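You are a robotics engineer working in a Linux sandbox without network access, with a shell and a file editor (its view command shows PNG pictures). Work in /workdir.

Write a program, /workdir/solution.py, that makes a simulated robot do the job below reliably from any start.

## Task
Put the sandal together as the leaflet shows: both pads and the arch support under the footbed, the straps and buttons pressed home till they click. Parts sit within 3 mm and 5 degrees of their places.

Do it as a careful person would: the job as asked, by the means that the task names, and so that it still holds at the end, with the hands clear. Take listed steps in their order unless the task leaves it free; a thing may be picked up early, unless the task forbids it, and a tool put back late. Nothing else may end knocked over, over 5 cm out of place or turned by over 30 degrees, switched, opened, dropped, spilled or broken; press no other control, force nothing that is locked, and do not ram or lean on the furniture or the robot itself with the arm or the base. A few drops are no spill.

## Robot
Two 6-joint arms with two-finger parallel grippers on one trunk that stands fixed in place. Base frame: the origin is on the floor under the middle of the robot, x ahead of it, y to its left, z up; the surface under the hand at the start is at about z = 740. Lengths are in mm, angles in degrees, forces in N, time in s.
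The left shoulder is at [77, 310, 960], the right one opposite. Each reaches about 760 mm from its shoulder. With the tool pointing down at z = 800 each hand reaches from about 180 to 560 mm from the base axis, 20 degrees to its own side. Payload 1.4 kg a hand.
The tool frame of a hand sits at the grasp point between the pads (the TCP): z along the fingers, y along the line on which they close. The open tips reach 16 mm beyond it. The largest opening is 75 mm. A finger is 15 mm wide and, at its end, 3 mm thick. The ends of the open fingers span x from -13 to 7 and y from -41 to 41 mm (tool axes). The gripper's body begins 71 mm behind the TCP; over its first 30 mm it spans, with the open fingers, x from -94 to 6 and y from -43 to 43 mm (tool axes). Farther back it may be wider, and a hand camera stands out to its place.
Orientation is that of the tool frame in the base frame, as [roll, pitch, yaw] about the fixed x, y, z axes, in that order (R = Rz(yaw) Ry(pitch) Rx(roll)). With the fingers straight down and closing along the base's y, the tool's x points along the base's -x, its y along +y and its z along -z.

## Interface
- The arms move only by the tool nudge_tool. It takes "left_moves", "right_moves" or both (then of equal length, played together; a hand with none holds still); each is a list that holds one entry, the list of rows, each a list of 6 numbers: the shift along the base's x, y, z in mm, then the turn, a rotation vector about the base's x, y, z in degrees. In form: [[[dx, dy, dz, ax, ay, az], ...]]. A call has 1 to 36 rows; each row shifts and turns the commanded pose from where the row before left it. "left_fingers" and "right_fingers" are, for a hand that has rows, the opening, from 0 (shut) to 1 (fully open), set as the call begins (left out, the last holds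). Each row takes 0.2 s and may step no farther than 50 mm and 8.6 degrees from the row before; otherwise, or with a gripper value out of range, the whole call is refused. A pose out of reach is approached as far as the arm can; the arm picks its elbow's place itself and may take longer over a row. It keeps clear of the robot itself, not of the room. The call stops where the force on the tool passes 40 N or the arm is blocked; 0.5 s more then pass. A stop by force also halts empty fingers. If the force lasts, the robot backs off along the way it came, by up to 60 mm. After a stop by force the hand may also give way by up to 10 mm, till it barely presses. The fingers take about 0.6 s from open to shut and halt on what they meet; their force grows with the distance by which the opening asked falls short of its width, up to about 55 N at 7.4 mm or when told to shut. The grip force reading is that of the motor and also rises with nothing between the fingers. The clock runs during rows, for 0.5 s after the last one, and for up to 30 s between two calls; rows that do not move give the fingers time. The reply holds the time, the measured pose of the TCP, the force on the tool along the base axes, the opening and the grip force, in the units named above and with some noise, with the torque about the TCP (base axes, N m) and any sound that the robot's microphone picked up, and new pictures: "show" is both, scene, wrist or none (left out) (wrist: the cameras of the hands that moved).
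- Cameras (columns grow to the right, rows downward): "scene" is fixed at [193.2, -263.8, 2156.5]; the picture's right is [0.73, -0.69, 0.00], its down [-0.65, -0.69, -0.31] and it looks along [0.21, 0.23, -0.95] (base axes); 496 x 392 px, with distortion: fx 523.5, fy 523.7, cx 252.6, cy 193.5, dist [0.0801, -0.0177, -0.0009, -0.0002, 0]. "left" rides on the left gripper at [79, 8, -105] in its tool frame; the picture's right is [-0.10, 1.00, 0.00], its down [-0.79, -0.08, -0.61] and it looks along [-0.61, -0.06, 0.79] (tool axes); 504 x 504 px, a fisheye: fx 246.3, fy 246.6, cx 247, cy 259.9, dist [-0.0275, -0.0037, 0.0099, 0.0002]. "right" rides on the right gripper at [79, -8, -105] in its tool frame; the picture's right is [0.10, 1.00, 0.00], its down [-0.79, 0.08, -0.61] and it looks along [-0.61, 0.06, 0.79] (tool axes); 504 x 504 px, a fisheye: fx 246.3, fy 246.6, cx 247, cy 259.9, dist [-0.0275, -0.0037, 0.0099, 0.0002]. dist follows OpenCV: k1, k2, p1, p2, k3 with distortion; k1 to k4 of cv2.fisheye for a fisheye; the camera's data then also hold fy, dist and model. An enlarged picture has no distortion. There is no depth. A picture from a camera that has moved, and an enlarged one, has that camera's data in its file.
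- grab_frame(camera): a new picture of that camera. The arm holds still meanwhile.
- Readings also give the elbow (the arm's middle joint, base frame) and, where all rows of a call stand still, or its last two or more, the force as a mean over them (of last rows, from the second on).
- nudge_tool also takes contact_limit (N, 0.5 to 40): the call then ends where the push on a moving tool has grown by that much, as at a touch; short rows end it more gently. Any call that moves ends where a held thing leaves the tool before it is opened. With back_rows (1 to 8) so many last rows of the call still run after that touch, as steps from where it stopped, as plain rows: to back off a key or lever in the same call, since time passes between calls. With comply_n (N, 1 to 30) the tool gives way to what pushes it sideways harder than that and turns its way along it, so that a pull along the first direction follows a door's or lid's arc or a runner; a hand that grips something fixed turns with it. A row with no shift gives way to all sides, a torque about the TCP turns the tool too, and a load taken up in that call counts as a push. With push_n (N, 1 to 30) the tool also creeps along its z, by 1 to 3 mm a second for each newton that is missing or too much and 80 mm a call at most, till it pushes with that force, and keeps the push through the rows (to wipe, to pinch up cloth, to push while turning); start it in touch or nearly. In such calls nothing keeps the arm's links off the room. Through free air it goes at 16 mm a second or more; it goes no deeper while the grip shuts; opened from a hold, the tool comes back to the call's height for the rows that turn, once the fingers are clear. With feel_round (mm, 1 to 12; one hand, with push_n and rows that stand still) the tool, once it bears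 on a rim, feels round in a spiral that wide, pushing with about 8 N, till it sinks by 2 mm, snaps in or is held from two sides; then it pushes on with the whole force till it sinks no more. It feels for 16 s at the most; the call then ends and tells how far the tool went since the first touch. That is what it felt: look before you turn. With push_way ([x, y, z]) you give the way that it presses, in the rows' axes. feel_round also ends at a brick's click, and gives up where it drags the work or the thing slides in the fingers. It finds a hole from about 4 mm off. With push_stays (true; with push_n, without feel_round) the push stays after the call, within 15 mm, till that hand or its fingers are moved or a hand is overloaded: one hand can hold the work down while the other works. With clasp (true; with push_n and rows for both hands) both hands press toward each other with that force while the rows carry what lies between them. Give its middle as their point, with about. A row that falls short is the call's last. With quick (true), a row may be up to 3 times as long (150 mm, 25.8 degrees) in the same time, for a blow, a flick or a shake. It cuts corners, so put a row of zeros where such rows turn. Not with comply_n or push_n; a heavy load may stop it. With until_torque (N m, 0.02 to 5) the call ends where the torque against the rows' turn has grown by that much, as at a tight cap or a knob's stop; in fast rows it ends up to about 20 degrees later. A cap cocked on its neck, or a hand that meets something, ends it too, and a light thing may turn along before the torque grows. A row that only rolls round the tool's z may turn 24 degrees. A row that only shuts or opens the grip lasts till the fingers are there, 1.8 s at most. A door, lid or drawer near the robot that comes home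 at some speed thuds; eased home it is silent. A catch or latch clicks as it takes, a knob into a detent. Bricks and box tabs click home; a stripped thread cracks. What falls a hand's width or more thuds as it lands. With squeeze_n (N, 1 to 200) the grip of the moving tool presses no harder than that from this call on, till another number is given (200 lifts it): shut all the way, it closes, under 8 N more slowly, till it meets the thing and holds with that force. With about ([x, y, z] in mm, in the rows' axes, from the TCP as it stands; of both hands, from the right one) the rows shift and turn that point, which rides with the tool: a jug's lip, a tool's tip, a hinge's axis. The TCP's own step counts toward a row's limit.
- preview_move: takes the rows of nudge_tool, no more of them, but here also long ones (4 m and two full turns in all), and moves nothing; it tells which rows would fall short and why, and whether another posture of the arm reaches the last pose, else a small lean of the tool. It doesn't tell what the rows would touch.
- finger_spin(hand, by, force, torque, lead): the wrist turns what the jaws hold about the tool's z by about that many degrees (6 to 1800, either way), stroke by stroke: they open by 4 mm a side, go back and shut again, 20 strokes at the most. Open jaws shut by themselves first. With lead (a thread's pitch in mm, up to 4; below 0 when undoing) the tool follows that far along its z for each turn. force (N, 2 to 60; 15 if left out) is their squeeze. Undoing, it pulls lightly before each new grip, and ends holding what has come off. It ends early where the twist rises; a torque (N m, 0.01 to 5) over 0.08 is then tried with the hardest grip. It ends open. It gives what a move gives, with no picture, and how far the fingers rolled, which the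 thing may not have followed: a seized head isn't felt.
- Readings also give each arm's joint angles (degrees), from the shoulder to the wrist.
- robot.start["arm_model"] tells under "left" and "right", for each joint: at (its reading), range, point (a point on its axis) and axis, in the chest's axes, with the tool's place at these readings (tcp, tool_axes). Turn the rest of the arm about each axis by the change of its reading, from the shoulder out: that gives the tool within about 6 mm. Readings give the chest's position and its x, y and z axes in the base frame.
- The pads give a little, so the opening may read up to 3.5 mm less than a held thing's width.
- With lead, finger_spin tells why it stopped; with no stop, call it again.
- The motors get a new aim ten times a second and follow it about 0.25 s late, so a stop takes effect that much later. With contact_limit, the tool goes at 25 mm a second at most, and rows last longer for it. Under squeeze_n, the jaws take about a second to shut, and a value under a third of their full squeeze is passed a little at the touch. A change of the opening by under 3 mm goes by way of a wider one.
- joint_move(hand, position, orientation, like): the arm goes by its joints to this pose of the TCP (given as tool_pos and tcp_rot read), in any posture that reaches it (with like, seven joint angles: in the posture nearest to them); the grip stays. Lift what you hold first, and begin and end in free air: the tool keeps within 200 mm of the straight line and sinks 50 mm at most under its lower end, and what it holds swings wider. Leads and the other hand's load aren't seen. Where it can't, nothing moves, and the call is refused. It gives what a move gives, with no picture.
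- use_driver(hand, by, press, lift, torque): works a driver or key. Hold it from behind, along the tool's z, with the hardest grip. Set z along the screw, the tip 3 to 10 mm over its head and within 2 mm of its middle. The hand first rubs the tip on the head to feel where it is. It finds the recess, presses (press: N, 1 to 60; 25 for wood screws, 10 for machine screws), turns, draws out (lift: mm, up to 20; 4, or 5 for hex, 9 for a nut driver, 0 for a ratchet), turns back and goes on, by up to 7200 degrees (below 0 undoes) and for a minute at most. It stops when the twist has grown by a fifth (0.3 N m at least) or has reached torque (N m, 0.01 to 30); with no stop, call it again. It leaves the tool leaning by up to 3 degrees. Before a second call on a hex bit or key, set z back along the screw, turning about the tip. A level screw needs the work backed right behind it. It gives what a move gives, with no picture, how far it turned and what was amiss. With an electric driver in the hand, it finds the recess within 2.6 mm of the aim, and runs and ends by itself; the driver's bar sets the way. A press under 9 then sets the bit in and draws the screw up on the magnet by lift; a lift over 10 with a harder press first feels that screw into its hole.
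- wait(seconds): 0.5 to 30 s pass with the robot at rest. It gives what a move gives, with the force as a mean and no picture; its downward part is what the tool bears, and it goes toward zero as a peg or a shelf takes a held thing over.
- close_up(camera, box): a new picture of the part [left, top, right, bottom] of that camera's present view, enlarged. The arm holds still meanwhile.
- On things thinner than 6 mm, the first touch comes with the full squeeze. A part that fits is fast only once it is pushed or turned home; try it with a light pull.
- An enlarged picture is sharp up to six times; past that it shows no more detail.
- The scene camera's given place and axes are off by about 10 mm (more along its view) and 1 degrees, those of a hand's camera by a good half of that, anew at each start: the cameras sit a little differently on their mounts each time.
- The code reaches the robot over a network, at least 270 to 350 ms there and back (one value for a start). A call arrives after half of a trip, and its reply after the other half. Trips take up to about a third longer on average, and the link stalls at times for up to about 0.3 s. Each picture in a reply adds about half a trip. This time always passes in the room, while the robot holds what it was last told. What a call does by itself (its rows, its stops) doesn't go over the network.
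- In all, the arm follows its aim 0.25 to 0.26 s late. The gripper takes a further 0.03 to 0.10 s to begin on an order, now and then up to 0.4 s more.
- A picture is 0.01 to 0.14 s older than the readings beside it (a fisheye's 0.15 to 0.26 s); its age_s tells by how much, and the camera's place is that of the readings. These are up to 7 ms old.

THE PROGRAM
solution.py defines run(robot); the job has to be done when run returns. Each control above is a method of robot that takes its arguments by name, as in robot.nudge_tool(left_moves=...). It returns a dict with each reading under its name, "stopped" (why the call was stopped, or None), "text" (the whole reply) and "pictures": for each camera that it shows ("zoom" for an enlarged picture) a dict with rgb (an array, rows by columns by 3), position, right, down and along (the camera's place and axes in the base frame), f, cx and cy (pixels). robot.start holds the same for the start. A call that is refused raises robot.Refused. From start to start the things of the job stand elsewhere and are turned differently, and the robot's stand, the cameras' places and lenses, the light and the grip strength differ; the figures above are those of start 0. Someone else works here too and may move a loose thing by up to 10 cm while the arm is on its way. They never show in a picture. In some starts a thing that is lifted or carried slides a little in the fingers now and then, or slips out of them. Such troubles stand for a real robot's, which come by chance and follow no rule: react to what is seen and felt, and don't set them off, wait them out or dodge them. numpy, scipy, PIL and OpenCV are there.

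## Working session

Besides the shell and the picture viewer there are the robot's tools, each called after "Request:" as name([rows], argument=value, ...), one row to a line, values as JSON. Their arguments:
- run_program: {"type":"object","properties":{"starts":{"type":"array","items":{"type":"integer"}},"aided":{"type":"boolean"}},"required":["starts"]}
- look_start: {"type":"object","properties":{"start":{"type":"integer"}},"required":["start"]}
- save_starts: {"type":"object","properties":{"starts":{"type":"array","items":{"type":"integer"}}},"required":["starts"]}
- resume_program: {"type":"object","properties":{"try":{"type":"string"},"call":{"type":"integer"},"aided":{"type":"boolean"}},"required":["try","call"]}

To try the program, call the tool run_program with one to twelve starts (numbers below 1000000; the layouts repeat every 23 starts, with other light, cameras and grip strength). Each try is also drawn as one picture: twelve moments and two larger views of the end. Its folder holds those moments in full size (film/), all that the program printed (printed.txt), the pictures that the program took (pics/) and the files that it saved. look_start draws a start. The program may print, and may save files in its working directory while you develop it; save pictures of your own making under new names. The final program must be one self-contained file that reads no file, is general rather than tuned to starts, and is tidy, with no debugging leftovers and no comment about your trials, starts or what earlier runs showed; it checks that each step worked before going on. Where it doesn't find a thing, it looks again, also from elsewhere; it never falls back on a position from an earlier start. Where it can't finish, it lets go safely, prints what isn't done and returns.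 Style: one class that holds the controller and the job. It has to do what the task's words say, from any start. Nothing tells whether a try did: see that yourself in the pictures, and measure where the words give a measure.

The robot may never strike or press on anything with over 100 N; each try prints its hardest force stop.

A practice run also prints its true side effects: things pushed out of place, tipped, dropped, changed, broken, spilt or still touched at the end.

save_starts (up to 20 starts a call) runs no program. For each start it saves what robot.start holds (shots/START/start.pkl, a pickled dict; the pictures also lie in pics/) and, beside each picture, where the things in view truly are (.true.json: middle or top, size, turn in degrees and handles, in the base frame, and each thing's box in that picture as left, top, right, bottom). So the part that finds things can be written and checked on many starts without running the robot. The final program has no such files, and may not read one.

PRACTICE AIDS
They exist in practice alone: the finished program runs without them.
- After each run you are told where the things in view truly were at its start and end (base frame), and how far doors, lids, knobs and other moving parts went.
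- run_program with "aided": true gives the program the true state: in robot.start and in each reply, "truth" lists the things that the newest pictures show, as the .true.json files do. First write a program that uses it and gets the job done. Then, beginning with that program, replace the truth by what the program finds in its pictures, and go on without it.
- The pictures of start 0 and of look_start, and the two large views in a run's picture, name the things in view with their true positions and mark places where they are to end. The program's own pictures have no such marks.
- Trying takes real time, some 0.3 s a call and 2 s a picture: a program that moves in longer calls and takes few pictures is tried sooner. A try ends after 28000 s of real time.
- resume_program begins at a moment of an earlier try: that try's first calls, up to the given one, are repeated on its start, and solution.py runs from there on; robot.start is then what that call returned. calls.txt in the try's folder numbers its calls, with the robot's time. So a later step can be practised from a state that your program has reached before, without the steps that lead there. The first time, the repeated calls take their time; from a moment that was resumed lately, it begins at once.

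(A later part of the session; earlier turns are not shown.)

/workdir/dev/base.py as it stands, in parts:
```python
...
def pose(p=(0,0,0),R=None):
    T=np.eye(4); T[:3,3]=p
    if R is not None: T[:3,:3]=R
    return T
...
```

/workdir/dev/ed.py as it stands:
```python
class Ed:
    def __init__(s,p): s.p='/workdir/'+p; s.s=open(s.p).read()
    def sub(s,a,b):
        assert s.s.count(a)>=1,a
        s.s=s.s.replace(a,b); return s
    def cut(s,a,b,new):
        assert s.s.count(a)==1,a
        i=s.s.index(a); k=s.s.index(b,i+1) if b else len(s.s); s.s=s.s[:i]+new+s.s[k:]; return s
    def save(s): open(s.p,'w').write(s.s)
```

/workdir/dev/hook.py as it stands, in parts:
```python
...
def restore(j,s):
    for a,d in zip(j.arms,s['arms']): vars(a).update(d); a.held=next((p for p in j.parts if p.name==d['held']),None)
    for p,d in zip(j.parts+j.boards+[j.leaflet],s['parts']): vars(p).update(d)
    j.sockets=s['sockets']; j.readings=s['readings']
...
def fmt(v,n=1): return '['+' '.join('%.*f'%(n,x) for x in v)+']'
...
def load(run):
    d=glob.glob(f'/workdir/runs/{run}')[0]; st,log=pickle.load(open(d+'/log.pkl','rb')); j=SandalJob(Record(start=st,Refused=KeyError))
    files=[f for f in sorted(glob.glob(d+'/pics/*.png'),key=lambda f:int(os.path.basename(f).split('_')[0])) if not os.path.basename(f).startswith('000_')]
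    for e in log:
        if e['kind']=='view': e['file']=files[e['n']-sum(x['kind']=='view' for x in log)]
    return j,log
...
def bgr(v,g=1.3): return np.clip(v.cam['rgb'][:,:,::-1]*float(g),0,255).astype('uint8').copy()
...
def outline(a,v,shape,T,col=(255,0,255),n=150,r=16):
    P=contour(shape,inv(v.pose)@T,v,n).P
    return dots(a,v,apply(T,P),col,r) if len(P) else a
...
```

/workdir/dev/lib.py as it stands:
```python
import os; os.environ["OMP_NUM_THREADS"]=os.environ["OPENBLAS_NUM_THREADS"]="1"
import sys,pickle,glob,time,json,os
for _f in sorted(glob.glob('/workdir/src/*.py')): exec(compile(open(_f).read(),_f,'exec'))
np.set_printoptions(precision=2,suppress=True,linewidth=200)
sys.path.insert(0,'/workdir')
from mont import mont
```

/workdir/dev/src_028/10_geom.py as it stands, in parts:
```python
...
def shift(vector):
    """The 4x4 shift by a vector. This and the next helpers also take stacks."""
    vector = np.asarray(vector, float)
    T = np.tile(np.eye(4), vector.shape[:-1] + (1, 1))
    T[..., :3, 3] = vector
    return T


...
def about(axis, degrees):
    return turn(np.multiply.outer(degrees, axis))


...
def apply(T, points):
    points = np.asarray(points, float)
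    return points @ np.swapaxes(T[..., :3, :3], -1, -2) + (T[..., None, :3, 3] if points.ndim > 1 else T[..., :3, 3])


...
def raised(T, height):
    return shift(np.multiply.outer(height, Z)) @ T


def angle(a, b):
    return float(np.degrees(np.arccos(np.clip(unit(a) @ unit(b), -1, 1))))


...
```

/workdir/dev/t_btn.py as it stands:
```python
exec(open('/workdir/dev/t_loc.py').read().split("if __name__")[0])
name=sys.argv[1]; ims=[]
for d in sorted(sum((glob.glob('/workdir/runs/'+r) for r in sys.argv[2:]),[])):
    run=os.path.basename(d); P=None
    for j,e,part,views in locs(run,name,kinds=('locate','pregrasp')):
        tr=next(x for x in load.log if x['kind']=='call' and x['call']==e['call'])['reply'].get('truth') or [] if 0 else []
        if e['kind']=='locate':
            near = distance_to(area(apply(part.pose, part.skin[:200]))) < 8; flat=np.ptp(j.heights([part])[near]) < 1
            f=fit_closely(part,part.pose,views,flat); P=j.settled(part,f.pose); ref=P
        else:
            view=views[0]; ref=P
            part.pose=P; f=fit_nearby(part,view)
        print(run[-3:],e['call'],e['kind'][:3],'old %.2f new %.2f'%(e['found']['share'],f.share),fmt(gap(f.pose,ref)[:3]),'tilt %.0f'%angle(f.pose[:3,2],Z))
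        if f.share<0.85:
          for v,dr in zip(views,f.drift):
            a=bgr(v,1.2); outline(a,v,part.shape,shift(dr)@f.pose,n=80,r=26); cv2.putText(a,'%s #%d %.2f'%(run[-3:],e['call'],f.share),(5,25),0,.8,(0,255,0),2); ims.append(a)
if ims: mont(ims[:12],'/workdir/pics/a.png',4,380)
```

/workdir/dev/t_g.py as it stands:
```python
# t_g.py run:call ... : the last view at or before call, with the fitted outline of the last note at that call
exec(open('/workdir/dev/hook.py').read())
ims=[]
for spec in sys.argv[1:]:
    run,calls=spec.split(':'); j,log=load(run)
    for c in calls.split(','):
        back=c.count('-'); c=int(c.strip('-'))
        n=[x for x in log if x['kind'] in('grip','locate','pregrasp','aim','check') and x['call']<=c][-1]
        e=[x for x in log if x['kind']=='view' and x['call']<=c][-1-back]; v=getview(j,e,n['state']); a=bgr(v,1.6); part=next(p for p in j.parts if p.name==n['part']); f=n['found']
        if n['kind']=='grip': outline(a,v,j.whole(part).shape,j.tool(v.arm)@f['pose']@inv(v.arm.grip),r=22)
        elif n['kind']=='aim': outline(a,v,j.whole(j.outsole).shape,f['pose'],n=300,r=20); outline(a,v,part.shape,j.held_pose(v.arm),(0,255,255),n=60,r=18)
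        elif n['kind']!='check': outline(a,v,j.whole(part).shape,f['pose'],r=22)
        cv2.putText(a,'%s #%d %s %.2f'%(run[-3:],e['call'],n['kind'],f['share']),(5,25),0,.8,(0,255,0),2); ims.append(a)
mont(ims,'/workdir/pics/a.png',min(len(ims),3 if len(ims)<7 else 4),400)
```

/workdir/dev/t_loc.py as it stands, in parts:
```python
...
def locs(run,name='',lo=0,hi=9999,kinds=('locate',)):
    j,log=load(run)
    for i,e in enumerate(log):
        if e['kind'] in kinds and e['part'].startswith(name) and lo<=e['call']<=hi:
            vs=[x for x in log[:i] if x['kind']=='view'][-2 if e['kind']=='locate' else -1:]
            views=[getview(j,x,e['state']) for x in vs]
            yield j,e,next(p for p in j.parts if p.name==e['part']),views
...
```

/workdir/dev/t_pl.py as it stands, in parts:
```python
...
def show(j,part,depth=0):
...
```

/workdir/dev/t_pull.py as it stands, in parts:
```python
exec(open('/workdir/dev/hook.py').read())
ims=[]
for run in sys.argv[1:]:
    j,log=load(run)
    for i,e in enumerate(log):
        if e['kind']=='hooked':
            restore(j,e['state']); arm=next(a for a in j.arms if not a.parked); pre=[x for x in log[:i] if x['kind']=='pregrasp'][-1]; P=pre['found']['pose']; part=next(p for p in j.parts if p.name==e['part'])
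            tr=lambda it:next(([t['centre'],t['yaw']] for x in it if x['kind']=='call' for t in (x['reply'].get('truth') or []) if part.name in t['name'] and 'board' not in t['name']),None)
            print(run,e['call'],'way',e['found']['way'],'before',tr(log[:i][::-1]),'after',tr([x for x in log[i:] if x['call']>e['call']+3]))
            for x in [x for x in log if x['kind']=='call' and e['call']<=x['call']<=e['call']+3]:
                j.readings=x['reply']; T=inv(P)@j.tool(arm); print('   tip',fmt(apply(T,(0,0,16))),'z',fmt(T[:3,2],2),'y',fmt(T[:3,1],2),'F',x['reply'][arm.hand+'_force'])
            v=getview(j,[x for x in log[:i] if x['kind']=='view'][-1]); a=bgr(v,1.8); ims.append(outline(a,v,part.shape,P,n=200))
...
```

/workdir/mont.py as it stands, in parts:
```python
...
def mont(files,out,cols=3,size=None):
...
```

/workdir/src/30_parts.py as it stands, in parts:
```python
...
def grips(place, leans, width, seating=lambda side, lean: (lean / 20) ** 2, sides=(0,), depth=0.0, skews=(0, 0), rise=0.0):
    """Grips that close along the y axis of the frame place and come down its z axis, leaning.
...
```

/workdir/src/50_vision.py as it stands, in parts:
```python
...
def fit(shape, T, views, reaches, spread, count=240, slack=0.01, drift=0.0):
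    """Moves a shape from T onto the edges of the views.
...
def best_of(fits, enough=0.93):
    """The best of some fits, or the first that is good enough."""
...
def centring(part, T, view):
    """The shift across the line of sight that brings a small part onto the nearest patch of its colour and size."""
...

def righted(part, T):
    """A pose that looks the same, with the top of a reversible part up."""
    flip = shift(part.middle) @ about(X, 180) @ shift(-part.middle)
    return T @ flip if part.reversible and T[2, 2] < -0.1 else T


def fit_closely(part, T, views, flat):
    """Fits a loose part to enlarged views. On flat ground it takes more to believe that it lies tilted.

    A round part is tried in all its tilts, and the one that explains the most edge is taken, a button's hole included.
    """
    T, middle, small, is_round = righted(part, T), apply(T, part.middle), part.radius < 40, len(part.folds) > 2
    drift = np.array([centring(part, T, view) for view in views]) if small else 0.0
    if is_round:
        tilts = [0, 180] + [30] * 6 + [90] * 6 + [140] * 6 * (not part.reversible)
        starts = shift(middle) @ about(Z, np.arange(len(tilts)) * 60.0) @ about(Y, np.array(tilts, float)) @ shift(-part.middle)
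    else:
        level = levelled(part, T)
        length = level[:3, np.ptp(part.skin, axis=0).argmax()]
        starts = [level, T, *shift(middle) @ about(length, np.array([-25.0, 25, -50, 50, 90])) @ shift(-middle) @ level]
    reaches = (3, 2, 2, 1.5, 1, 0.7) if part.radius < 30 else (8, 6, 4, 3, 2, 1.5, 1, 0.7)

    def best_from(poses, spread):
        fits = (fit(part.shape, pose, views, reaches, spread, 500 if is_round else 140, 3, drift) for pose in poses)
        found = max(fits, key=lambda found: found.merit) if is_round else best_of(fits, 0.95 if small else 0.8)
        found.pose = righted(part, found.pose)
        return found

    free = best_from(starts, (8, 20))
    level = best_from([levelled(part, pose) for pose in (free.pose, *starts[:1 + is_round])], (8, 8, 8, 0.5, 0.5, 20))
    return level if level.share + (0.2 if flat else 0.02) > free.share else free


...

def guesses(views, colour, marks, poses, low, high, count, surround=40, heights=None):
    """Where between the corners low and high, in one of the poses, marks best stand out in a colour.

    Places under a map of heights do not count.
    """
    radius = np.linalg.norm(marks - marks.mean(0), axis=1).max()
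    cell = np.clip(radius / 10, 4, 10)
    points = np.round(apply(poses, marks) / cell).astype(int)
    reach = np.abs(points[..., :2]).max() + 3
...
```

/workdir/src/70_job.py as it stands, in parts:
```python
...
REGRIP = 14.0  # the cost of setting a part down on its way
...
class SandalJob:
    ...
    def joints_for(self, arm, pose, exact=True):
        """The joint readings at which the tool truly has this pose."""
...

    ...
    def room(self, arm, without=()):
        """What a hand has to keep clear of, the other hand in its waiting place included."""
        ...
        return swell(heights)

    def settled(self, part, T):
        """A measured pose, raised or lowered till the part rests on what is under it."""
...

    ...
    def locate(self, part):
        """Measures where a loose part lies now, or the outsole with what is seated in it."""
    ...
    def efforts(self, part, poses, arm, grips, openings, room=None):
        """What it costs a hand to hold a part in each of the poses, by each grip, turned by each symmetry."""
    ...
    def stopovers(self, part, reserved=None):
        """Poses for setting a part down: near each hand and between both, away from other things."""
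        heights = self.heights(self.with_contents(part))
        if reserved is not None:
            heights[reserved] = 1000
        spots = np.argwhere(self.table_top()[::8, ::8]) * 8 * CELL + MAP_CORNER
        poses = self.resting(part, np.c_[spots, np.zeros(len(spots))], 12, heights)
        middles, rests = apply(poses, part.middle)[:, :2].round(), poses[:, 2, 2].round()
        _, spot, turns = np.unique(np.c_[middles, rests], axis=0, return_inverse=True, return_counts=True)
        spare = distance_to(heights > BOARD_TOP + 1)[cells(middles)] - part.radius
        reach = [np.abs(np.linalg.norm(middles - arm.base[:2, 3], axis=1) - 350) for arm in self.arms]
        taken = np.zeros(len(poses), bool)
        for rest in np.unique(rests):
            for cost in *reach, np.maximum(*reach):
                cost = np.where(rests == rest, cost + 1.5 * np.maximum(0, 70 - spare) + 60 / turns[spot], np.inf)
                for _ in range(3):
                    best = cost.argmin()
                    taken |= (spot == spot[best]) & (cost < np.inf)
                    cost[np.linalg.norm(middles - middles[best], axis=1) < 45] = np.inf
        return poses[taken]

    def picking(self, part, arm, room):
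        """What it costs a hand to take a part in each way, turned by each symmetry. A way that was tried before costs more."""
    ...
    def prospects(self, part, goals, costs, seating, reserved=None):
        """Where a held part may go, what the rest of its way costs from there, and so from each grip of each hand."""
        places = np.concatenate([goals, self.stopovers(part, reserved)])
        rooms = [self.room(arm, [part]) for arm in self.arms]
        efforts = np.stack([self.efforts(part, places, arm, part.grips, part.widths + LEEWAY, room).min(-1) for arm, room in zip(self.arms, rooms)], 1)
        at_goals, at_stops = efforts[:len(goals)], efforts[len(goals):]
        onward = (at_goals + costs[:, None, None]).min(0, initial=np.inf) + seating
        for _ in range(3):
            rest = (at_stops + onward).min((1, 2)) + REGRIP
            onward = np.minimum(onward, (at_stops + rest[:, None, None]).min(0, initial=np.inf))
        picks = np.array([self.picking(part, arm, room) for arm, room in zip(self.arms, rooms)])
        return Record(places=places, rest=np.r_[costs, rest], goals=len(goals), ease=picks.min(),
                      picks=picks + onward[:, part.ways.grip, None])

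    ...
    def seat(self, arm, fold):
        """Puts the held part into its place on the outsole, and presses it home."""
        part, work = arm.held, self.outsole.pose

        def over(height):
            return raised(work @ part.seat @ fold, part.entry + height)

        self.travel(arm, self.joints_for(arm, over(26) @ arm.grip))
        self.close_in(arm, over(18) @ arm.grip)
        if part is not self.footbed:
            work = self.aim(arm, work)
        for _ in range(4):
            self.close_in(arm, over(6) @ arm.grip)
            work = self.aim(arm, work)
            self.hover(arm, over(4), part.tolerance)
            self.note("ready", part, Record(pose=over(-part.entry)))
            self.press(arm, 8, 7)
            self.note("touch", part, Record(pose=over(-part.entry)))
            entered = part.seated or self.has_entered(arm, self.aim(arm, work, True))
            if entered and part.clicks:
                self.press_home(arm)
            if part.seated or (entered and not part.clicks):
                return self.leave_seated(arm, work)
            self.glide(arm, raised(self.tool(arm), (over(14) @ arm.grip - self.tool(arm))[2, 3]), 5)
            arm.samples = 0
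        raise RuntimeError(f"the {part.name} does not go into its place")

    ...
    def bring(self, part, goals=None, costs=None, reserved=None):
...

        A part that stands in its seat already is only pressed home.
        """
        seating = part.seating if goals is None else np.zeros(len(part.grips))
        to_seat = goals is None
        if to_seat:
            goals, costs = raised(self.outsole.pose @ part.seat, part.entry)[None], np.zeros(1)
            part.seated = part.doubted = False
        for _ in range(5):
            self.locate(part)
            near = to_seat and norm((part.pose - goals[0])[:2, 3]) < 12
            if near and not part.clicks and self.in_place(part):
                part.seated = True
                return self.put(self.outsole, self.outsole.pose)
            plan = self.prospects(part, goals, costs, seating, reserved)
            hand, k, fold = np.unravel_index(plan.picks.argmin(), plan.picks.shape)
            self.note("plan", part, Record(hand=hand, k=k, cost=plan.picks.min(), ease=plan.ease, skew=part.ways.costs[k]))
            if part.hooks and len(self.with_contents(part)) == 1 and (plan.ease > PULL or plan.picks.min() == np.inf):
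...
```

```bash
cd /workdir; cat > /tmp/t.py <<'E'
exec(open('/workdir/dev/hook.py').read())
j,log=load('028_start250')
e=[e for e in log if e['kind']=='plan' and 'button' in e['part']][0]; restore(j,e['state']); part=j.steps[7]; print(part.pose, j.steps[8].pose)
rooms=[j.room(a,[part]) for a in j.arms]
for h in 0,1:
    picks=j.picking(part,j.arms[h],rooms[h]); pm=picks.min(-1)
    for w in np.argsort(pm)[:10]:
        if pm[w]==np.inf: break
        g=part.ways.grip[w]; f=picks[w].argmin(); T=part.pose@part.folds[f]@part.ways.poses[w]
        print(h,'%.1f'%pm[w],g,'griplean %.0f'%angle(part.grips[g][:3,2],-Z),'cam side',part.grips[g][2,0].round(2),'z',T[:3,2],'x',T[:3,0],fmt(j.joints_for(j.arms[h],T),0),'way %.1f'%part.ways.costs[w])
stops=j.stopovers(part); print(np.unique(stops[:,2,2].round(),return_counts=True))
eff=np.stack([j.efforts(part,stops,a,part.grips,part.widths+LEEWAY,r).min(-1) for a,r in zip(j.arms,rooms)],1)
for g in range(len(part.grips)):
    print(g,'%.0f'%(angle(part.grips[g][:3,2],-Z)*np.sign(part.grips[g][2,0])),[eff[stops[:,2,2].round()==u,1,g].min(initial=np.inf).round(1).item() for u in(1,0,-1)],end=' | ')
E
python /tmp/t.py; python dev/t_g.py 028_start250:342,344
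```

```text
[[  -0.8     0.08   -0.59  187.09]
 [  -0.11   -0.99    0.01 -382.86]
 [  -0.58    0.07    0.81  745.7 ]
 [   0.      0.      0.      1.  ]] [[   1.      0.     -0.09  474.8 ]
 [  -0.      1.      0.03 -398.4 ]
 [   0.09   -0.03    1.    740.69]
 [   0.      0.      0.      1.  ]]
1 11.0 0 griplean 45 cam side 0.71 z [-0.14  0.21 -0.97] x [-0.99  0.    0.14] [-33 21 129 42 -6 -34] way 4.6
1 12.2 0 griplean 45 cam side 0.71 z [-0.15 -0.2  -0.97] x [-0.99  0.04  0.14] [-15 15 138 31 13 -14] way 4.6
1 18.5 1 griplean 38 cam side 0.61 z [-0.01  0.2  -0.98] x [-1.    0.03  0.02] [-36 15 134 37 -9 -37] way 4.6
1 18.7 1 griplean 38 cam side 0.61 z [-0.02 -0.2  -0.98] x [-1.    0.01  0.02] [-16 7 145 24 11 -17] way 4.6
(array([-1.,  0.,  1.]), array([ 8, 96,  8]))
0 45 [inf, 0.6, inf] | 1 38 [inf, 6.5, inf] | 2 30 [2.2, inf, inf] | 3 23 [2.6, inf, inf] | 4 15 [2.5, inf, inf] | 5 8 [2.0, inf, inf] | 6 -0 [1.3, inf, inf] | 7 -8 [1.8, inf, inf] | 8 -15 [2.0, inf, inf] | 9 -23 [2.8, inf, inf] | 10 -30 [4.7, inf, inf] | 11 -38 [6.6, inf, inf] | 12 -45 [8.0, inf, inf] | 13 180 [inf, inf, 1.3] | 14 172 [inf, inf, 1.8] | 15 165 [inf, inf, 2.0] | 16 157 [inf, inf, 2.8] | 17 150 [inf, inf, 4.7] | 18 142 [inf, inf, 6.6] | 19 135 [inf, inf, 8.0] | 20 127 [inf, 7.5, inf] | 21 120 [inf, 0.0, inf] | 22 112 [inf, 0.0, inf] | 23 105 [inf, 0.0, inf] | 24 97 [inf, 0.0, inf] | 25 90 [inf, 0.0, inf] | 26 83 [inf, 0.0, inf] | 27 75 [inf, 0.0, inf] | 28 68 [inf, 0.0, inf] | 29 60 [inf, 0.0, inf] | 30 53 [inf, 0.3, inf] | 31 -53 [inf, 7.5, inf] | 32 -60 [inf, 0.0, inf] | 33 -68 [inf, 0.0, inf] | 34 -75 [inf, 0.0, inf] | 35 -83 [inf, 0.0, inf] | 36 -90 [inf, 0.0, inf] | 37 -97 [inf, 0.0, inf] | 38 -105 [inf, 0.0, inf] | 39 -112 [inf, 0.0, inf] | 40 -120 [inf, 0.0, inf] | 41 -127 [inf, 0.3,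 inf] | 42 -135 [inf, 0.6, inf] | 43 -142 [inf, 6.5, inf] | 44 -150 [inf, inf, 2.2] | 45 -157 [inf, inf, 2.6] | 46 -165 [inf, inf, 2.5] | 47 -172 [inf, inf, 2.0] | 
```

View /workdir/pics/a.png

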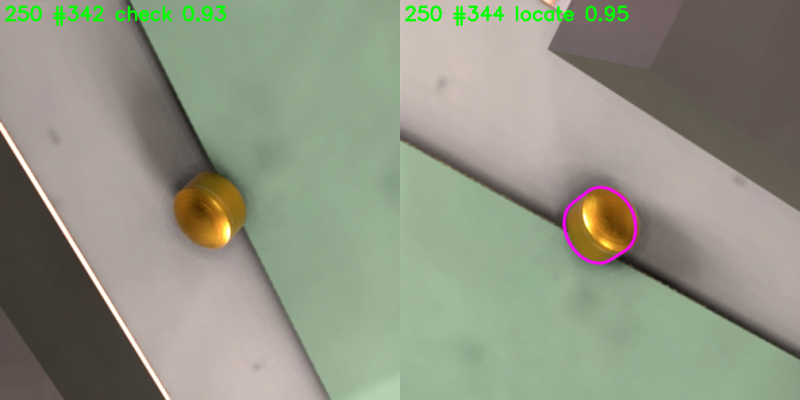

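```bash
cd /workdir; cat > /tmp/e1.py <<'E'
exec(open('/workdir/dev/ed.py').read())
e=Ed('src/50_vision.py')
e.sub('''def guesses(views''','''def slanted(part, poses):
    """Poses from which a squat part falls into one of these when it is let go, and the number of that one for each."""
    flat = part.folds[::1 + len(part.folds) // 13] @ about(X, 30)
    options = [(k, T @ tilt) for k, T in enumerate(poses) if part.radius < 40
               for tilt in (flat if T[2, 2] > 0.9 else about(Y, np.array([-9.0, 9])) if T[2, 2] > -0.9 and not part.reversible else ())]
    tilted = [shift(apply(poses[k], part.middle) - apply(T, part.middle)) @ T for k, T in options]
    lifts = [apply(poses[k], part.shape.V)[:, 2].min() - apply(T, part.shape.V)[:, 2].min() for (k, _), T in zip(options, tilted)]
    return raised(np.reshape(tilted, (-1, 4, 4)), np.array(lifts)), np.array([k for k, _ in options], int)


def guesses(views''')
e.save()
e=Ed('src/70_job.py')
e.sub('''        places = np.concatenate([goals, self.stopovers(part, reserved)])
''','''        stops = self.stopovers(part, reserved)
        slants, ends = slanted(part, stops)
        places = np.concatenate([goals, stops, slants])
''')
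e.sub('''            rest = (at_stops + onward).min((1, 2)) + REGRIP
''','''            rest = (at_stops[:len(stops)] + onward).min((1, 2)) + REGRIP
            rest = np.r_[rest, rest[ends] + 3]
''')
e.sub("        for _ in range(3):\n            rest =","        for _ in range(4):\n            rest =")
e.sub('''        for _ in range(5):
            self.locate(part)''','''        for _ in range(7):
            self.locate(part)''')
e.save()
E
python /tmp/e1.py; python dev/t_pl.py 028_start250:button,arch; sed -n 1,30p dev/t_loc.py | cut -c1-220
```

```text
028_start250 344
 button of the middle strap at [184 -383 751] tilt 36 cost 29.4 ease 11.0 right way 4.6 w 20.0 pad [0 0 8] lean 14 q [-33 21 129 42 -6 -34] 4.2s
    -> [250 -4 750] tilt 30  lean 17 q [60 57 62 76 -3 -20]
   button of the middle strap at [250 -4 750] tilt 30 cost 0.0 ease 0.0 right way 0.0 w 20.0 pad [0 0 8] lean 30 q [54 24 119 9 -19 -34] 3.1s
      -> [448 -103 828] tilt 0 arrived lean 0 q [33 44 62 72 -1 -70]
028_start250 97
 arch support at [476 222 751] tilt 29 cost 8.6 ease 0.2 left way 6.1 w 22.0 pad [0 0 13] lean 28 q [-5 61 48 85 24 75] 0.9s
    -> [431 -51 758] tilt 0 arrived lean 23 q [-41 55 58 51 13 32]
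exec(open('/workdir/dev/hook.py').read())
def locs(run,name='',lo=0,hi=9999,kinds=('locate',)):
    j,log=load(run)
    for i,e in enumerate(log):
        if e['kind'] in kinds and e['part'].startswith(name) and lo<=e['call']<=hi:
            vs=[x for x in log[:i] if x['kind']=='view'][-2 if e['kind']=='locate' else -1:]
            views=[getview(j,x,e['state']) for x in vs]
            yield j,e,next(p for p in j.parts if p.name==e['part']),views
if __name__=='__main__':
    ims=[]
    for spec in sys.argv[1:]:
        run,name,lo,hi=spec.split(':')
        for j,e,part,views in locs(run,name,int(lo),int(hi),('locate','pregrasp')):
            for v,d in zip(views,e['found']['drift']):
                a=bgr(v,1.0); outline(a,v,j.whole(part).shape,shift(d)@e['found']['pose'],n=80,r=30); cv2.putText(a,'%s #%d %s %.2f'%(run[-3:],e['call'],e['kind'],e['found']['share']),(5,25),0,.8,(0,255,0),2); ims.append
    mont(ims,'/workdir/pics/a.png',min(len(ims),3 if len(ims)<10 else 4),380)
```

```bash
cd /workdir; time python dev/t_btn.py button "028*" "024*" 2>&1 | awk '{print}' | cut -c1-100 | column -c 200
```

```text
bash: column: command not found

real	3m8.955s
user	3m6.070s
sys	0m1.498s
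```

```bash
cd /workdir; python dev/t_btn.py button "028*" "024*" > /tmp/o.txt 2>&1; cut -c1-70 /tmp/o.txt | paste - - | head -60
```

```text
216 379 loc old 0.93 new 0.91 [0.0 0.0 3.3] tilt 0	216 382 pre old 0.91 new 0.92 [-0.1 1.8 1.7] tilt 1
216 406 loc old 0.90 new 0.91 [0.0 0.0 3.1] tilt 0	216 409 pre old 0.90 new 0.90 [6.1 -1.4 0.9] tilt 1
219 420 loc old 0.90 new 0.91 [0.0 0.0 -1.2] tilt 0	219 424 pre old 0.89 new 0.84 [-1.5 2.9 -1.7] tilt 2
227 239 loc old 0.95 new 0.93 [0.0 0.0 1.0] tilt 36	227 242 pre old 0.00 new 0.00 [-0.0 -0.0 0.0] tilt 36
227 287 loc old 0.94 new 0.94 [0.0 0.0 0.7] tilt 36	227 290 pre old 0.00 new 0.00 [-0.0 -0.0 0.0] tilt 36
227 335 loc old 0.95 new 0.95 [0.0 0.0 0.7] tilt 36	227 338 pre old 0.00 new 0.00 [-0.0 -0.0 0.0] tilt 36
227 383 loc old 0.94 new 0.94 [0.0 0.0 0.9] tilt 36	227 386 pre old 0.00 new 0.00 [-0.0 -0.0 0.0] tilt 36
227 431 loc old 0.95 new 0.95 [0.0 0.0 1.2] tilt 36	227 434 pre old 0.00 new 0.00 [-0.0 -0.0 0.0] tilt 36
227 479 loc old 0.94 new 0.95 [0.0 0.0 1.0] tilt 36	227 482 pre old 0.00 new 0.00 [-0.0 -0.0 0.0] tilt 36
227 527 loc old 0.94 new 0.95 [0.0 0.0 1.2] tilt 36	227 530 pre old 0.00 new 0.00 [-0.0 -0.0 0.0] tilt 36
227 575 loc old 0.94 new 0.94 [0.0 0.0 1.2] tilt 36	227 578 pre old 0.00 new 0.00 [-0.0 -0.0 0.0] tilt 36
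239 368 loc old 0.90 new 0.92 [0.0 0.0 5.2] tilt 0	239 371 pre old 0.90 new 0.92 [0.1 1.9 1.7] tilt 1
239 398 loc old 0.89 new 0.90 [0.0 0.0 2.5] tilt 0	239 401 pre old 0.89 new 0.89 [6.9 0.5 1.9] tilt 1
240 302 loc old 0.92 new 0.93 [0.0 0.0 2.7] tilt 179	240 305 pre old 0.92 new 0.78 [1.3 -0.5 3.6] tilt 178
240 411 loc old 0.93 new 0.93 [0.0 0.0 2.6] tilt 179	240 468 loc old 0.92 new 0.92 [0.0 0.0 2.4] tilt 179
240 471 pre old 0.91 new 0.83 [-0.4 0.8 3.1] tilt 177	240 577 loc old 0.94 new 0.90 [0.0 0.0 3.5] tilt 180
240 580 pre old 0.93 new 0.86 [0.3 -0.5 3.1] tilt 179	240 686 loc old 0.92 new 0.92 [0.0 0.0 8.1] tilt 0
240 689 pre old 0.91 new 0.92 [-2.1 0.7 4.4] tilt 1	240 796 loc old 0.91 new 0.92 [0.0 0.0 8.3] tilt 0
240 799 pre old 0.93 new 0.91 [0.6 -0.7 4.8] tilt 1	240 907 loc old 0.93 new 0.89 [0.0 0.0 3.3] tilt 180
240 910 pre old 0.92 new 0.83 [-0.3 -0.2 2.4] tilt 177	242 576 loc old 0.91 new 0.90 [0.0 0.0 3.0] tilt 0
242 579 pre old 0.92 new 0.90 [-0.5 -1.8 2.1] tilt 1	242 596 loc old 0.89 new 0.89 [0.0 0.0 3.1] tilt 0
242 600 pre old 0.89 new 0.88 [1.6 5.2 -0.2] tilt 1	242 626 loc old 0.89 new 0.89 [0.0 0.0 5.0] tilt 0
242 629 pre old 0.90 new 0.94 [0.9 1.1 2.5] tilt 1	250 344 loc old 0.95 new 0.95 [0.0 0.0 0.3] tilt 36
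250 402 loc old 0.95 new 0.96 [0.0 0.0 0.4] tilt 36	250 460 loc old 0.94 new 0.95 [0.0 0.0 0.0] tilt 36
250 518 loc old 0.93 new 0.94 [0.0 0.0 0.7] tilt 36	250 576 loc old 0.94 new 0.93 [0.0 0.0 0.1] tilt 36
250 634 loc old 0.95 new 0.94 [0.0 0.0 0.6] tilt 36	250 692 loc old 0.93 new 0.94 [0.0 0.0 0.2] tilt 36
```

View /workdir/pics/a.png

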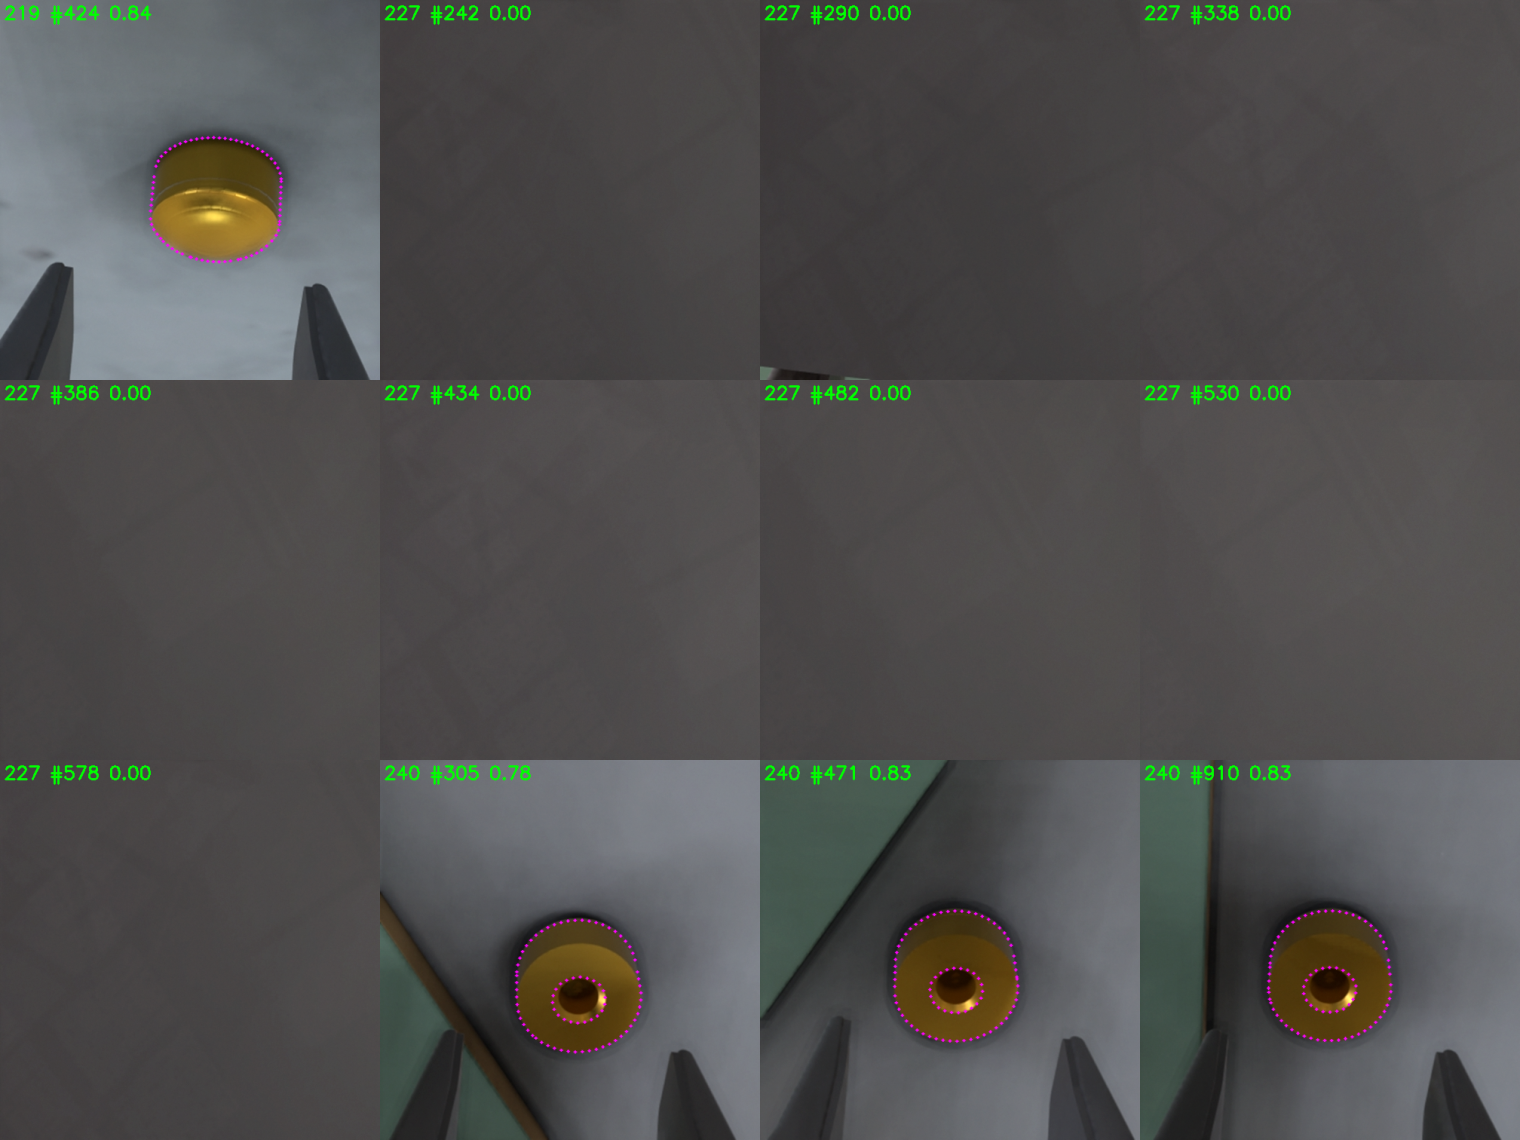

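```bash
cd /workdir; cat > /tmp/t.py <<'E'
exec(open('/workdir/dev/t_loc.py').read().split("if __name__")[0])
ims=[]
for j,e,part,views in locs('028_start240','button',680,800):
    T=part.pose; middle=apply(T,part.middle); drift=np.array([centring(part,T,v) for v in views])
    for tilt in 0,180:
        S=shift(middle)@about(Y,float(tilt))@shift(-part.middle)
        f=fit(part.shape,S,views,(3,2,2,1.5,1,.7),(8,8,8,.5,.5,20),500,3,drift)
        print(e['call'],tilt,f.share,f.hits,f.merit,apply(f.pose,part.middle),f.drift.round(1).tolist())
        for v,dr in zip(views,f.drift):
            a=bgr(v,1.2); outline(a,v,part.shape,shift(dr)@f.pose,n=80,r=20); ims.append(a[130:380,130:380])
mont(ims,'/workdir/pics/a.png',4,380)
E
python /tmp/t.py
```

```text
686 0 0.9180860008574715 537.9983965024783 489.99679300495654 [ 268.14 -364.99  754.12] [[1.3, 1.0, 1.0], [-1.3, -1.0, -0.8]]
686 180 0.6548228231714021 518.6196759517504 245.23935190350085 [ 268.86 -366.93  743.73] [[2.0, -1.8, -5.1], [-1.8, 1.6, 3.8]]
796 0 0.9155172413793103 531.0 482.0 [ 268.76 -366.06  754.33] [[1.1, 1.1, 0.6], [-0.9, -1.2, -0.5]]
796 180 0.3778248799460652 287.5247336389556 -185.95053272208884 [ 270.01 -366.81  738.99] [[1.5, -3.7, -2.4], [-1.2, 3.5, 0.4]]
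```

View /workdir/pics/a.png

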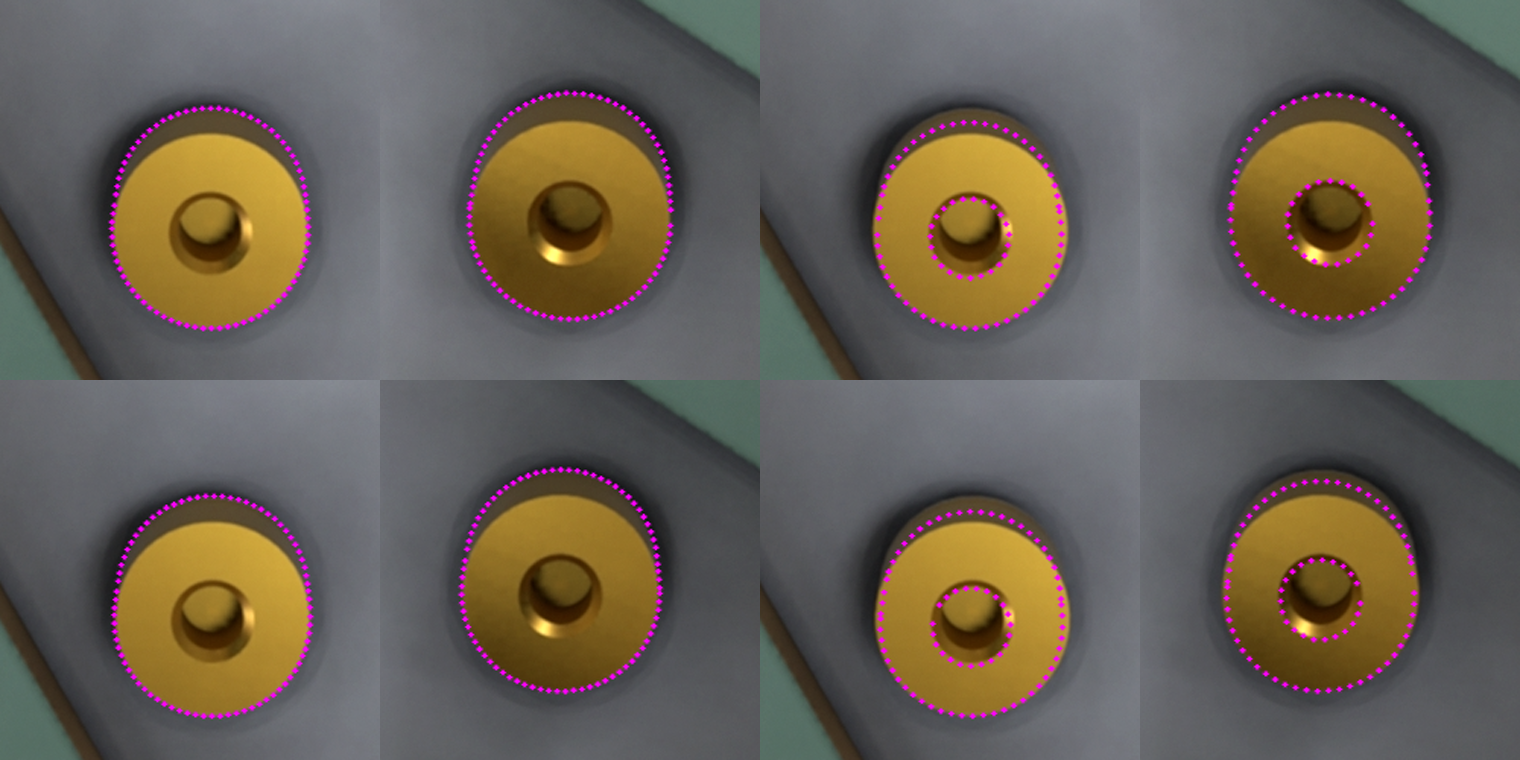

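```bash
cd /workdir; cat > /tmp/e1.py <<'E'
exec(open('/workdir/dev/ed.py').read())
e=Ed('src/50_vision.py')
e.cut('def righted(part, T):','def fit_closely','''def flipped(part, T):
    return T @ shift(part.middle) @ about(X, 180) @ shift(-part.middle)


def righted(part, T):
    """A pose that looks the same, with the top of a reversible part up."""
    return flipped(part, T) if part.reversible and T[2, 2] < -0.1 else T


''')
e.cut('''    def best_from(poses, spread):''','''    free = best_from''','''    def best_from(poses, spread):
        fits = (fit(part.shape, pose, views, reaches, spread, 500 if is_round else 140, 3, drift) for pose in poses)
        found = max(fits, key=lambda found: found.merit) if is_round else best_of(fits, 0.95 if small else 0.8)
        if is_round and not part.reversible:
            others = [fit(part.shape, flipped(part, found.pose) @ shift(Z * up), views, reaches[-3:], spread, 500, 3, found.drift) for up in (0, 3)]
            found = max([found] + others, key=lambda found: found.merit)
        found.pose = righted(part, found.pose)
        return found

''')
e.save()
E
python /tmp/e1.py; sed -i "s/kinds=('locate','pregrasp')):/kinds=('locate',)):/" dev/t_btn.py; (python dev/t_btn.py button "028*239" "028*240" "028*242" > /tmp/o.txt 2>&1 &  python dev/t_btn.py button "021*" "024*216" "024*219" > /tmp/o2.txt 2>&1; wait); cat /tmp/o.txt /tmp/o2.txt | cut -c1-70  | paste - - | head -60
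```

```text
239 368 loc old 0.90 new 0.92 [0.0 0.0 5.2] tilt 0	239 398 loc old 0.89 new 0.90 [0.0 0.0 2.5] tilt 0
240 302 loc old 0.92 new 0.93 [0.0 0.0 2.7] tilt 179	240 411 loc old 0.93 new 0.93 [0.0 0.0 2.6] tilt 179
240 468 loc old 0.92 new 0.92 [0.0 0.0 2.4] tilt 179	240 577 loc old 0.94 new 0.90 [0.0 0.0 3.5] tilt 180
240 686 loc old 0.92 new 0.92 [0.0 0.0 2.5] tilt 179	240 796 loc old 0.91 new 0.91 [0.0 0.0 3.0] tilt 179
240 907 loc old 0.93 new 0.89 [0.0 0.0 3.3] tilt 180	242 576 loc old 0.91 new 0.90 [0.0 0.0 3.0] tilt 0
242 596 loc old 0.89 new 0.89 [0.0 0.0 3.1] tilt 0	242 626 loc old 0.89 new 0.89 [0.0 0.0 5.0] tilt 0
164 262 loc old 0.97 new 0.97 [0.0 0.0 4.3] tilt 1	164 291 loc old 0.88 new 0.91 [0.0 0.0 7.9] tilt 0
164 337 loc old 0.89 new 0.91 [0.0 0.0 6.5] tilt 0	166 322 loc old 0.89 new 0.92 [0.0 0.0 6.6] tilt 0
166 350 loc old 0.81 new 0.78 [0.0 0.0 6.3] tilt 1	166 497 loc old 0.92 new 0.92 [0.0 0.0 7.3] tilt 0
174 361 loc old 0.90 new 0.93 [0.0 0.0 5.6] tilt 0	174 389 loc old 0.91 new 0.91 [0.0 0.0 6.1] tilt 0
216 379 loc old 0.93 new 0.91 [0.0 0.0 3.3] tilt 0	216 406 loc old 0.90 new 0.91 [0.0 0.0 3.1] tilt 0
219 420 loc old 0.90 new 0.91 [0.0 0.0 -1.2] tilt 0	
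```

```bash
cd /workdir; cat > /tmp/t.py <<'E'
__name__='x'
exec(open('/workdir/dev/t_pl.py').read())
j,log=load('028_start240')
e=[e for e in log if e['kind']=='plan' and 'button' in e['part']][0]; restore(j,e['state']); part=j.steps[7]
if part.pose[2,2]>0: part.pose=j.settled(part,flipped(part,part.pose))
show(j,part)
E
python /tmp/t.py; python dev/t_pull.py 028_start230 028_start242 028_start239 028_start240 2>&1 | cut -c1-200 | head -70
```

```text
 button of the middle strap at [269 -364 746] tilt 180 cost 39.1 ease 1.5 right way 0.0 w 20.0 pad [0 0 4] lean 30 q [-23 49 91 68 -6 10] 2.7s
    -> [378 12 759] tilt 99  lean 51 q [33 38 104 0 -44 -42]
   button of the middle strap at [378 12 759] tilt 99 cost 19.3 ease 0.0 left way 0.0 w 20.0 pad [0 0 4] lean 39 q [-33 37 98 21 31 51] 2.4s
      -> [378 12 759] tilt 30  lean 30 q [-58 50 82 48 -31 93]
     button of the middle strap at [378 12 759] tilt 30 cost 6.9 ease 0.0 right way 6.3 w 20.0 pad [0 0 8] lean 12 q [38 60 49 80 -5 100] 2.5s
        -> [400 -294 827] tilt 0 arrived lean 0 q [8 25 93 59 -2 -68]
028_start230 116 way [-95. -30.   0.] before [[569.0, 9.0, 749.0], -92.0] after [[524.0, 3.0, 749.0], -99.0]
   tip [6.2 -12.7 13.4] z [-0.26 0.45 -0.86] y [-0.87 -0.50 -0.00] F [-10.9, -5.8, 12.6]
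   tip [5.7 -12.7 15.1] z [-0.26 0.45 -0.86] y [-0.87 -0.50 -0.00] F [5.4, 3.4, 6.0]
   tip [35.6 -92.4 19.9] z [-0.27 0.53 -0.80] y [-0.88 -0.48 -0.03] F [8.2, 1.5, 1.1]
   tip [33.1 -86.0 21.2] z [-0.26 0.54 -0.80] y [-0.87 -0.48 -0.04] F [0.6, -0.4, 3.5]
028_start230 169 way [-69. -13.   0.] before [[524.0, 3.0, 749.0], -99.0] after [[475.0, -1.0, 749.0], -98.0]
   tip [3.8 -9.8 8.5] z [-0.17 0.30 -0.94] y [-0.87 -0.50 0.00] F [-5.9, -4.1, 1.8]
   tip [2.6 -10.0 8.4] z [-0.18 0.30 -0.94] y [-0.87 -0.50 0.00] F [7.8, 5.6, 2.6]
   tip [19.1 -62.9 11.8] z [-0.21 0.38 -0.90] y [-0.87 -0.49 -0.01] F [9.0, 2.7, -0.2]
   tip [18.2 -55.4 11.0] z [-0.20 0.38 -0.90] y [-0.87 -0.49 -0.01] F [-3.3, -2.5, 3.6]
028_start230 222 way [-44.  -8.   0.] before [[475.0, -1.0, 749.0], -98.0] after [[457.0, -2.0, 749.0], -98.0]
   tip [2.5 -6.1 7.7] z [-0.00 0.24 -0.97] y [-1.00 -0.00 0.00] F [-1.1, 0.8, 2.5]
   tip [2.5 -5.9 5.5] z [0.00 0.23 -0.97] y [-1.00 -0.01 -0.01] F [-9.0, -6.5, 6.7]
   tip [7.0 -32.4 7.1] z [-0.04 0.33 -0.94] y [-1.00 0.00 0.04] F [9.1, 3.0, 1.8]
   tip [8.8 -27.5 6.0] z [-0.02 0.31 -0.95] y [-1.00 -0.00 0.02] F [-9.4, -6.3, 6.2]
028_start242 52 way [-100.   -2.    0.] before [[630.0, -1.0, 749.0], 92.0] after [[593.0, -5.0, 749.0], 88.0]
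   tip [2.7 -7.9 10.5] z [0.35 -0.60 -0.72] y [0.87 0.50 0.00] F [-11.6, -5.2, 2.7]
   tip [3.3 -9.5 9.3] z [0.35 -0.60 -0.72] y [0.87 0.50 0.00] F [-8.9, -4.6, 7.4]
   tip [3.3 93.9 7.3] z [0.34 -0.61 -0.71] y [0.87 0.49 -0.00] F [7.1, 3.7, -4.5]
   tip [0.0 82.8 8.1] z [0.33 -0.62 -0.71] y [0.87 0.49 -0.01] F [-7.2, -2.9, 3.1]
028_start242 107 way [-45.   2.   0.] before [[593.0, -5.0, 749.0], 88.0] after [[573.0, -3.0, 749.0], 86.0]
   tip [2.7 -7.2 9.5] z [0.30 -0.53 -0.79] y [0.86 0.50 -0.00] F [-12.3, -5.7, 3.5]
   tip [3.3 -6.8 8.0] z [0.30 -0.52 -0.80] y [0.86 0.50 -0.00] F [-12.4, -7.2, 10.6]
   tip [6.8 29.3 16.2] z [0.31 -0.59 -0.75] y [0.87 0.49 -0.03] F [9.2, 2.6, -0.1]
   tip [4.6 22.4 15.7] z [0.30 -0.59 -0.75] y [0.87 0.48 -0.03] F [-10.3, -6.1, 6.4]
028_start239 213 way [-36.  27.   0.] before [[635.0, 178.0, 757.0], -106.0] after [[607.0, 200.0, 758.0], -103.0]
   tip [3.8 53.7 5.1] z [-0.16 0.59 -0.79] y [0.20 -0.76 -0.61] F [-12.8, 2.2, 3.6]
   tip [4.4 53.3 3.5] z [-0.15 0.59 -0.79] y [0.20 -0.76 -0.61] F [3.2, -1.2, 1.2]
   tip [-13.4 9.8 3.8] z [-0.15 0.61 -0.78] y [0.21 -0.75 -0.63] F [9.5, -2.2, -1.7]
   tip [-7.1 17.5 4.8] z [-0.14 0.61 -0.78] y [0.20 -0.75 -0.63] F [-10.4, 1.6, 2.9]
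028_start240 150 way [-100.   -8.    0.] before [[627.0, -49.0, 758.0], 95.0] after [[527.0, -57.0, 758.0], 96.0]
   tip [2.8 -68.2 5.9] z [0.31 -0.53 -0.79] y [-0.39 0.68 -0.62] F [-13.6, -6.8, 3.6]
   tip [3.5 -71.1 8.0] z [0.31 -0.54 -0.78] y [-0.39 0.68 -0.62] F [-7.1, -2.9, 3.2]
   tip [2.3 37.1 5.8] z [0.31 -0.54 -0.78] y [-0.40 0.67 -0.62] F [7.6, 2.9, -3.4]
   tip [1.3 28.5 4.8] z [0.31 -0.54 -0.78] y [-0.39 0.67 -0.63] F [-6.7, -1.9, 3.9]
```

```bash
cd /workdir; grep -n -B12 -A8 "stopped" runs/028_start242/notes.txt | cut -c1-170; grep -B3 -A3 "arch" runs/028_start239/notes.txt | head -30 | cut -c1-150
```

```text
134-#339 ball touch [-0.2 -0.7 -0.4 0.1 0.0 -0.1] F[-4 4 13]
135-#341 ball aim [-0.8 0.2 -1.8 0.5 0.4 -0.0] share=0.59
136-#341 ball entered [1.0 -1.0 2.8 0.0 0.1 -44.9] F[-4 4 13]
137-#345 ball grip [-0.1 0.0 0.1 -0.1 0.0 -0.1] share=0.83
138-#345 ball aim [0.2 1.2 -0.5 0.6 0.3 0.2] share=0.59
139-#350 ball ready [0.3 -0.2 9.6 0.1 0.0 -0.1] F[1 0 3]
140-#351 ball touch [1.5 0.6 4.9 0.2 -0.2 0.6] F[-10 8 10]
141-#353 ball aim [0.6 0.4 -1.2 0.5 0.3 0.3] share=0.49
142-#353 ball entered [1.1 1.4 5.6 0.1 0.2 -44.5] F[-10 8 10]
143-#357 ball grip [0.0 0.1 0.2 -0.1 -0.4 -0.4] share=0.90
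144-#357 ball aim [-1.3 0.2 -0.4 0.5 0.4 -0.1] share=0.56
145-#362 ball ready [0.0 0.6 9.3 0.2 0.0 -0.1] F[0 1 3]
146:     #363 stopped in row 7 (left hand): the force on the tool passed its limit at 40 N (the readings are from after the stop); the commanded pose is now the measured 
147-#364 ball place  place=43 goals=0 cost=0.00
148-#367 ball grip [0.1 -0.2 -0.4 -0.2 0.7 0.2] share=0.95
149-#369 ball down [0.3 1.9 1.2 0.9 -0.7 -0.2] F[-1 -2 5]
150-#404 outs find  score=0.39 at=[445. -64. 744.]
151-#404 foot find  score=0.57 at=[531. 335. 748.]
152-#404 midd find  score=0.49 at=[ 445. -380.  749.]
153-#404 inst find  score=0.58 at=[ 436. -464.  739.]
154-#404 toe  find  score=0.73 at=[ 430. -260.  748.]
#40 midd find  score=0.39 at=[ 496. -548.  746.]
#40 inst find  score=0.60 at=[ 657. -330.  738.]
#40 toe  find  score=0.68 at=[ 629. -173.  739.]
#40 arch find  score=0.63 at=[463.  55. 757.]
#40 ball find  score=0.59 at=[437. 440. 740.]
#40 heel find  score=0.59 at=[316.  -0. 742.]
#40 bmid find  score=0.47 at=[ 408. -408.  748.]
--
#87 heel align  share=0.72
#87 heel align  share=0.81
#87 heel check  off=0.61 share=1.00
#91 arch locate d[1.7 -1.5 -3.3 -62.3 -79.4 -20.9] tilt 15 share=0.98
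#91 arch plan  hand=1 k=367 cost=0.56 ease=0.00 skew=0.00
#94 arch pregrasp d[-1.6 -12.2 0.1 -0.0 -0.2 1.1] tilt 15 share=0.05
#129 outs find  score=0.45 at=[ 459. -133.  742.]
#129 foot find  score=0.56 at=[617. 166. 748.]
#129 midd find  score=0.39 at=[ 495. -547.  746.]
#129 inst find  score=0.61 at=[ 655. -330.  738.]
#129 toe  find  score=0.63 at=[ 629. -174.  738.]
#129 arch find  score=0.39 at=[528.   4. 753.]
#129 ball find  score=0.59 at=[438. 440. 739.]
#129 bmid find  score=0.53 at=[ 407. -408.  749.]
#129 bins find  score=0.43 at=[ 531. -469.  745.]
--
#137 heel align  share=0.75
#137 heel align  share=0.85
#137 heel check  off=0.67 share=1.00
#141 arch locate d[3.1 -0.9 -7.9 -46.6 -85.6 14.9] tilt 0 share=0.99
#141 arch plan  hand=1 k=465 cost=4.69 ease=1.99 skew=0.00
#144 arch pregrasp d[-3.3 1.6 -3.6 -0.7 0.5 0.1] tilt 1 share=0.81
```

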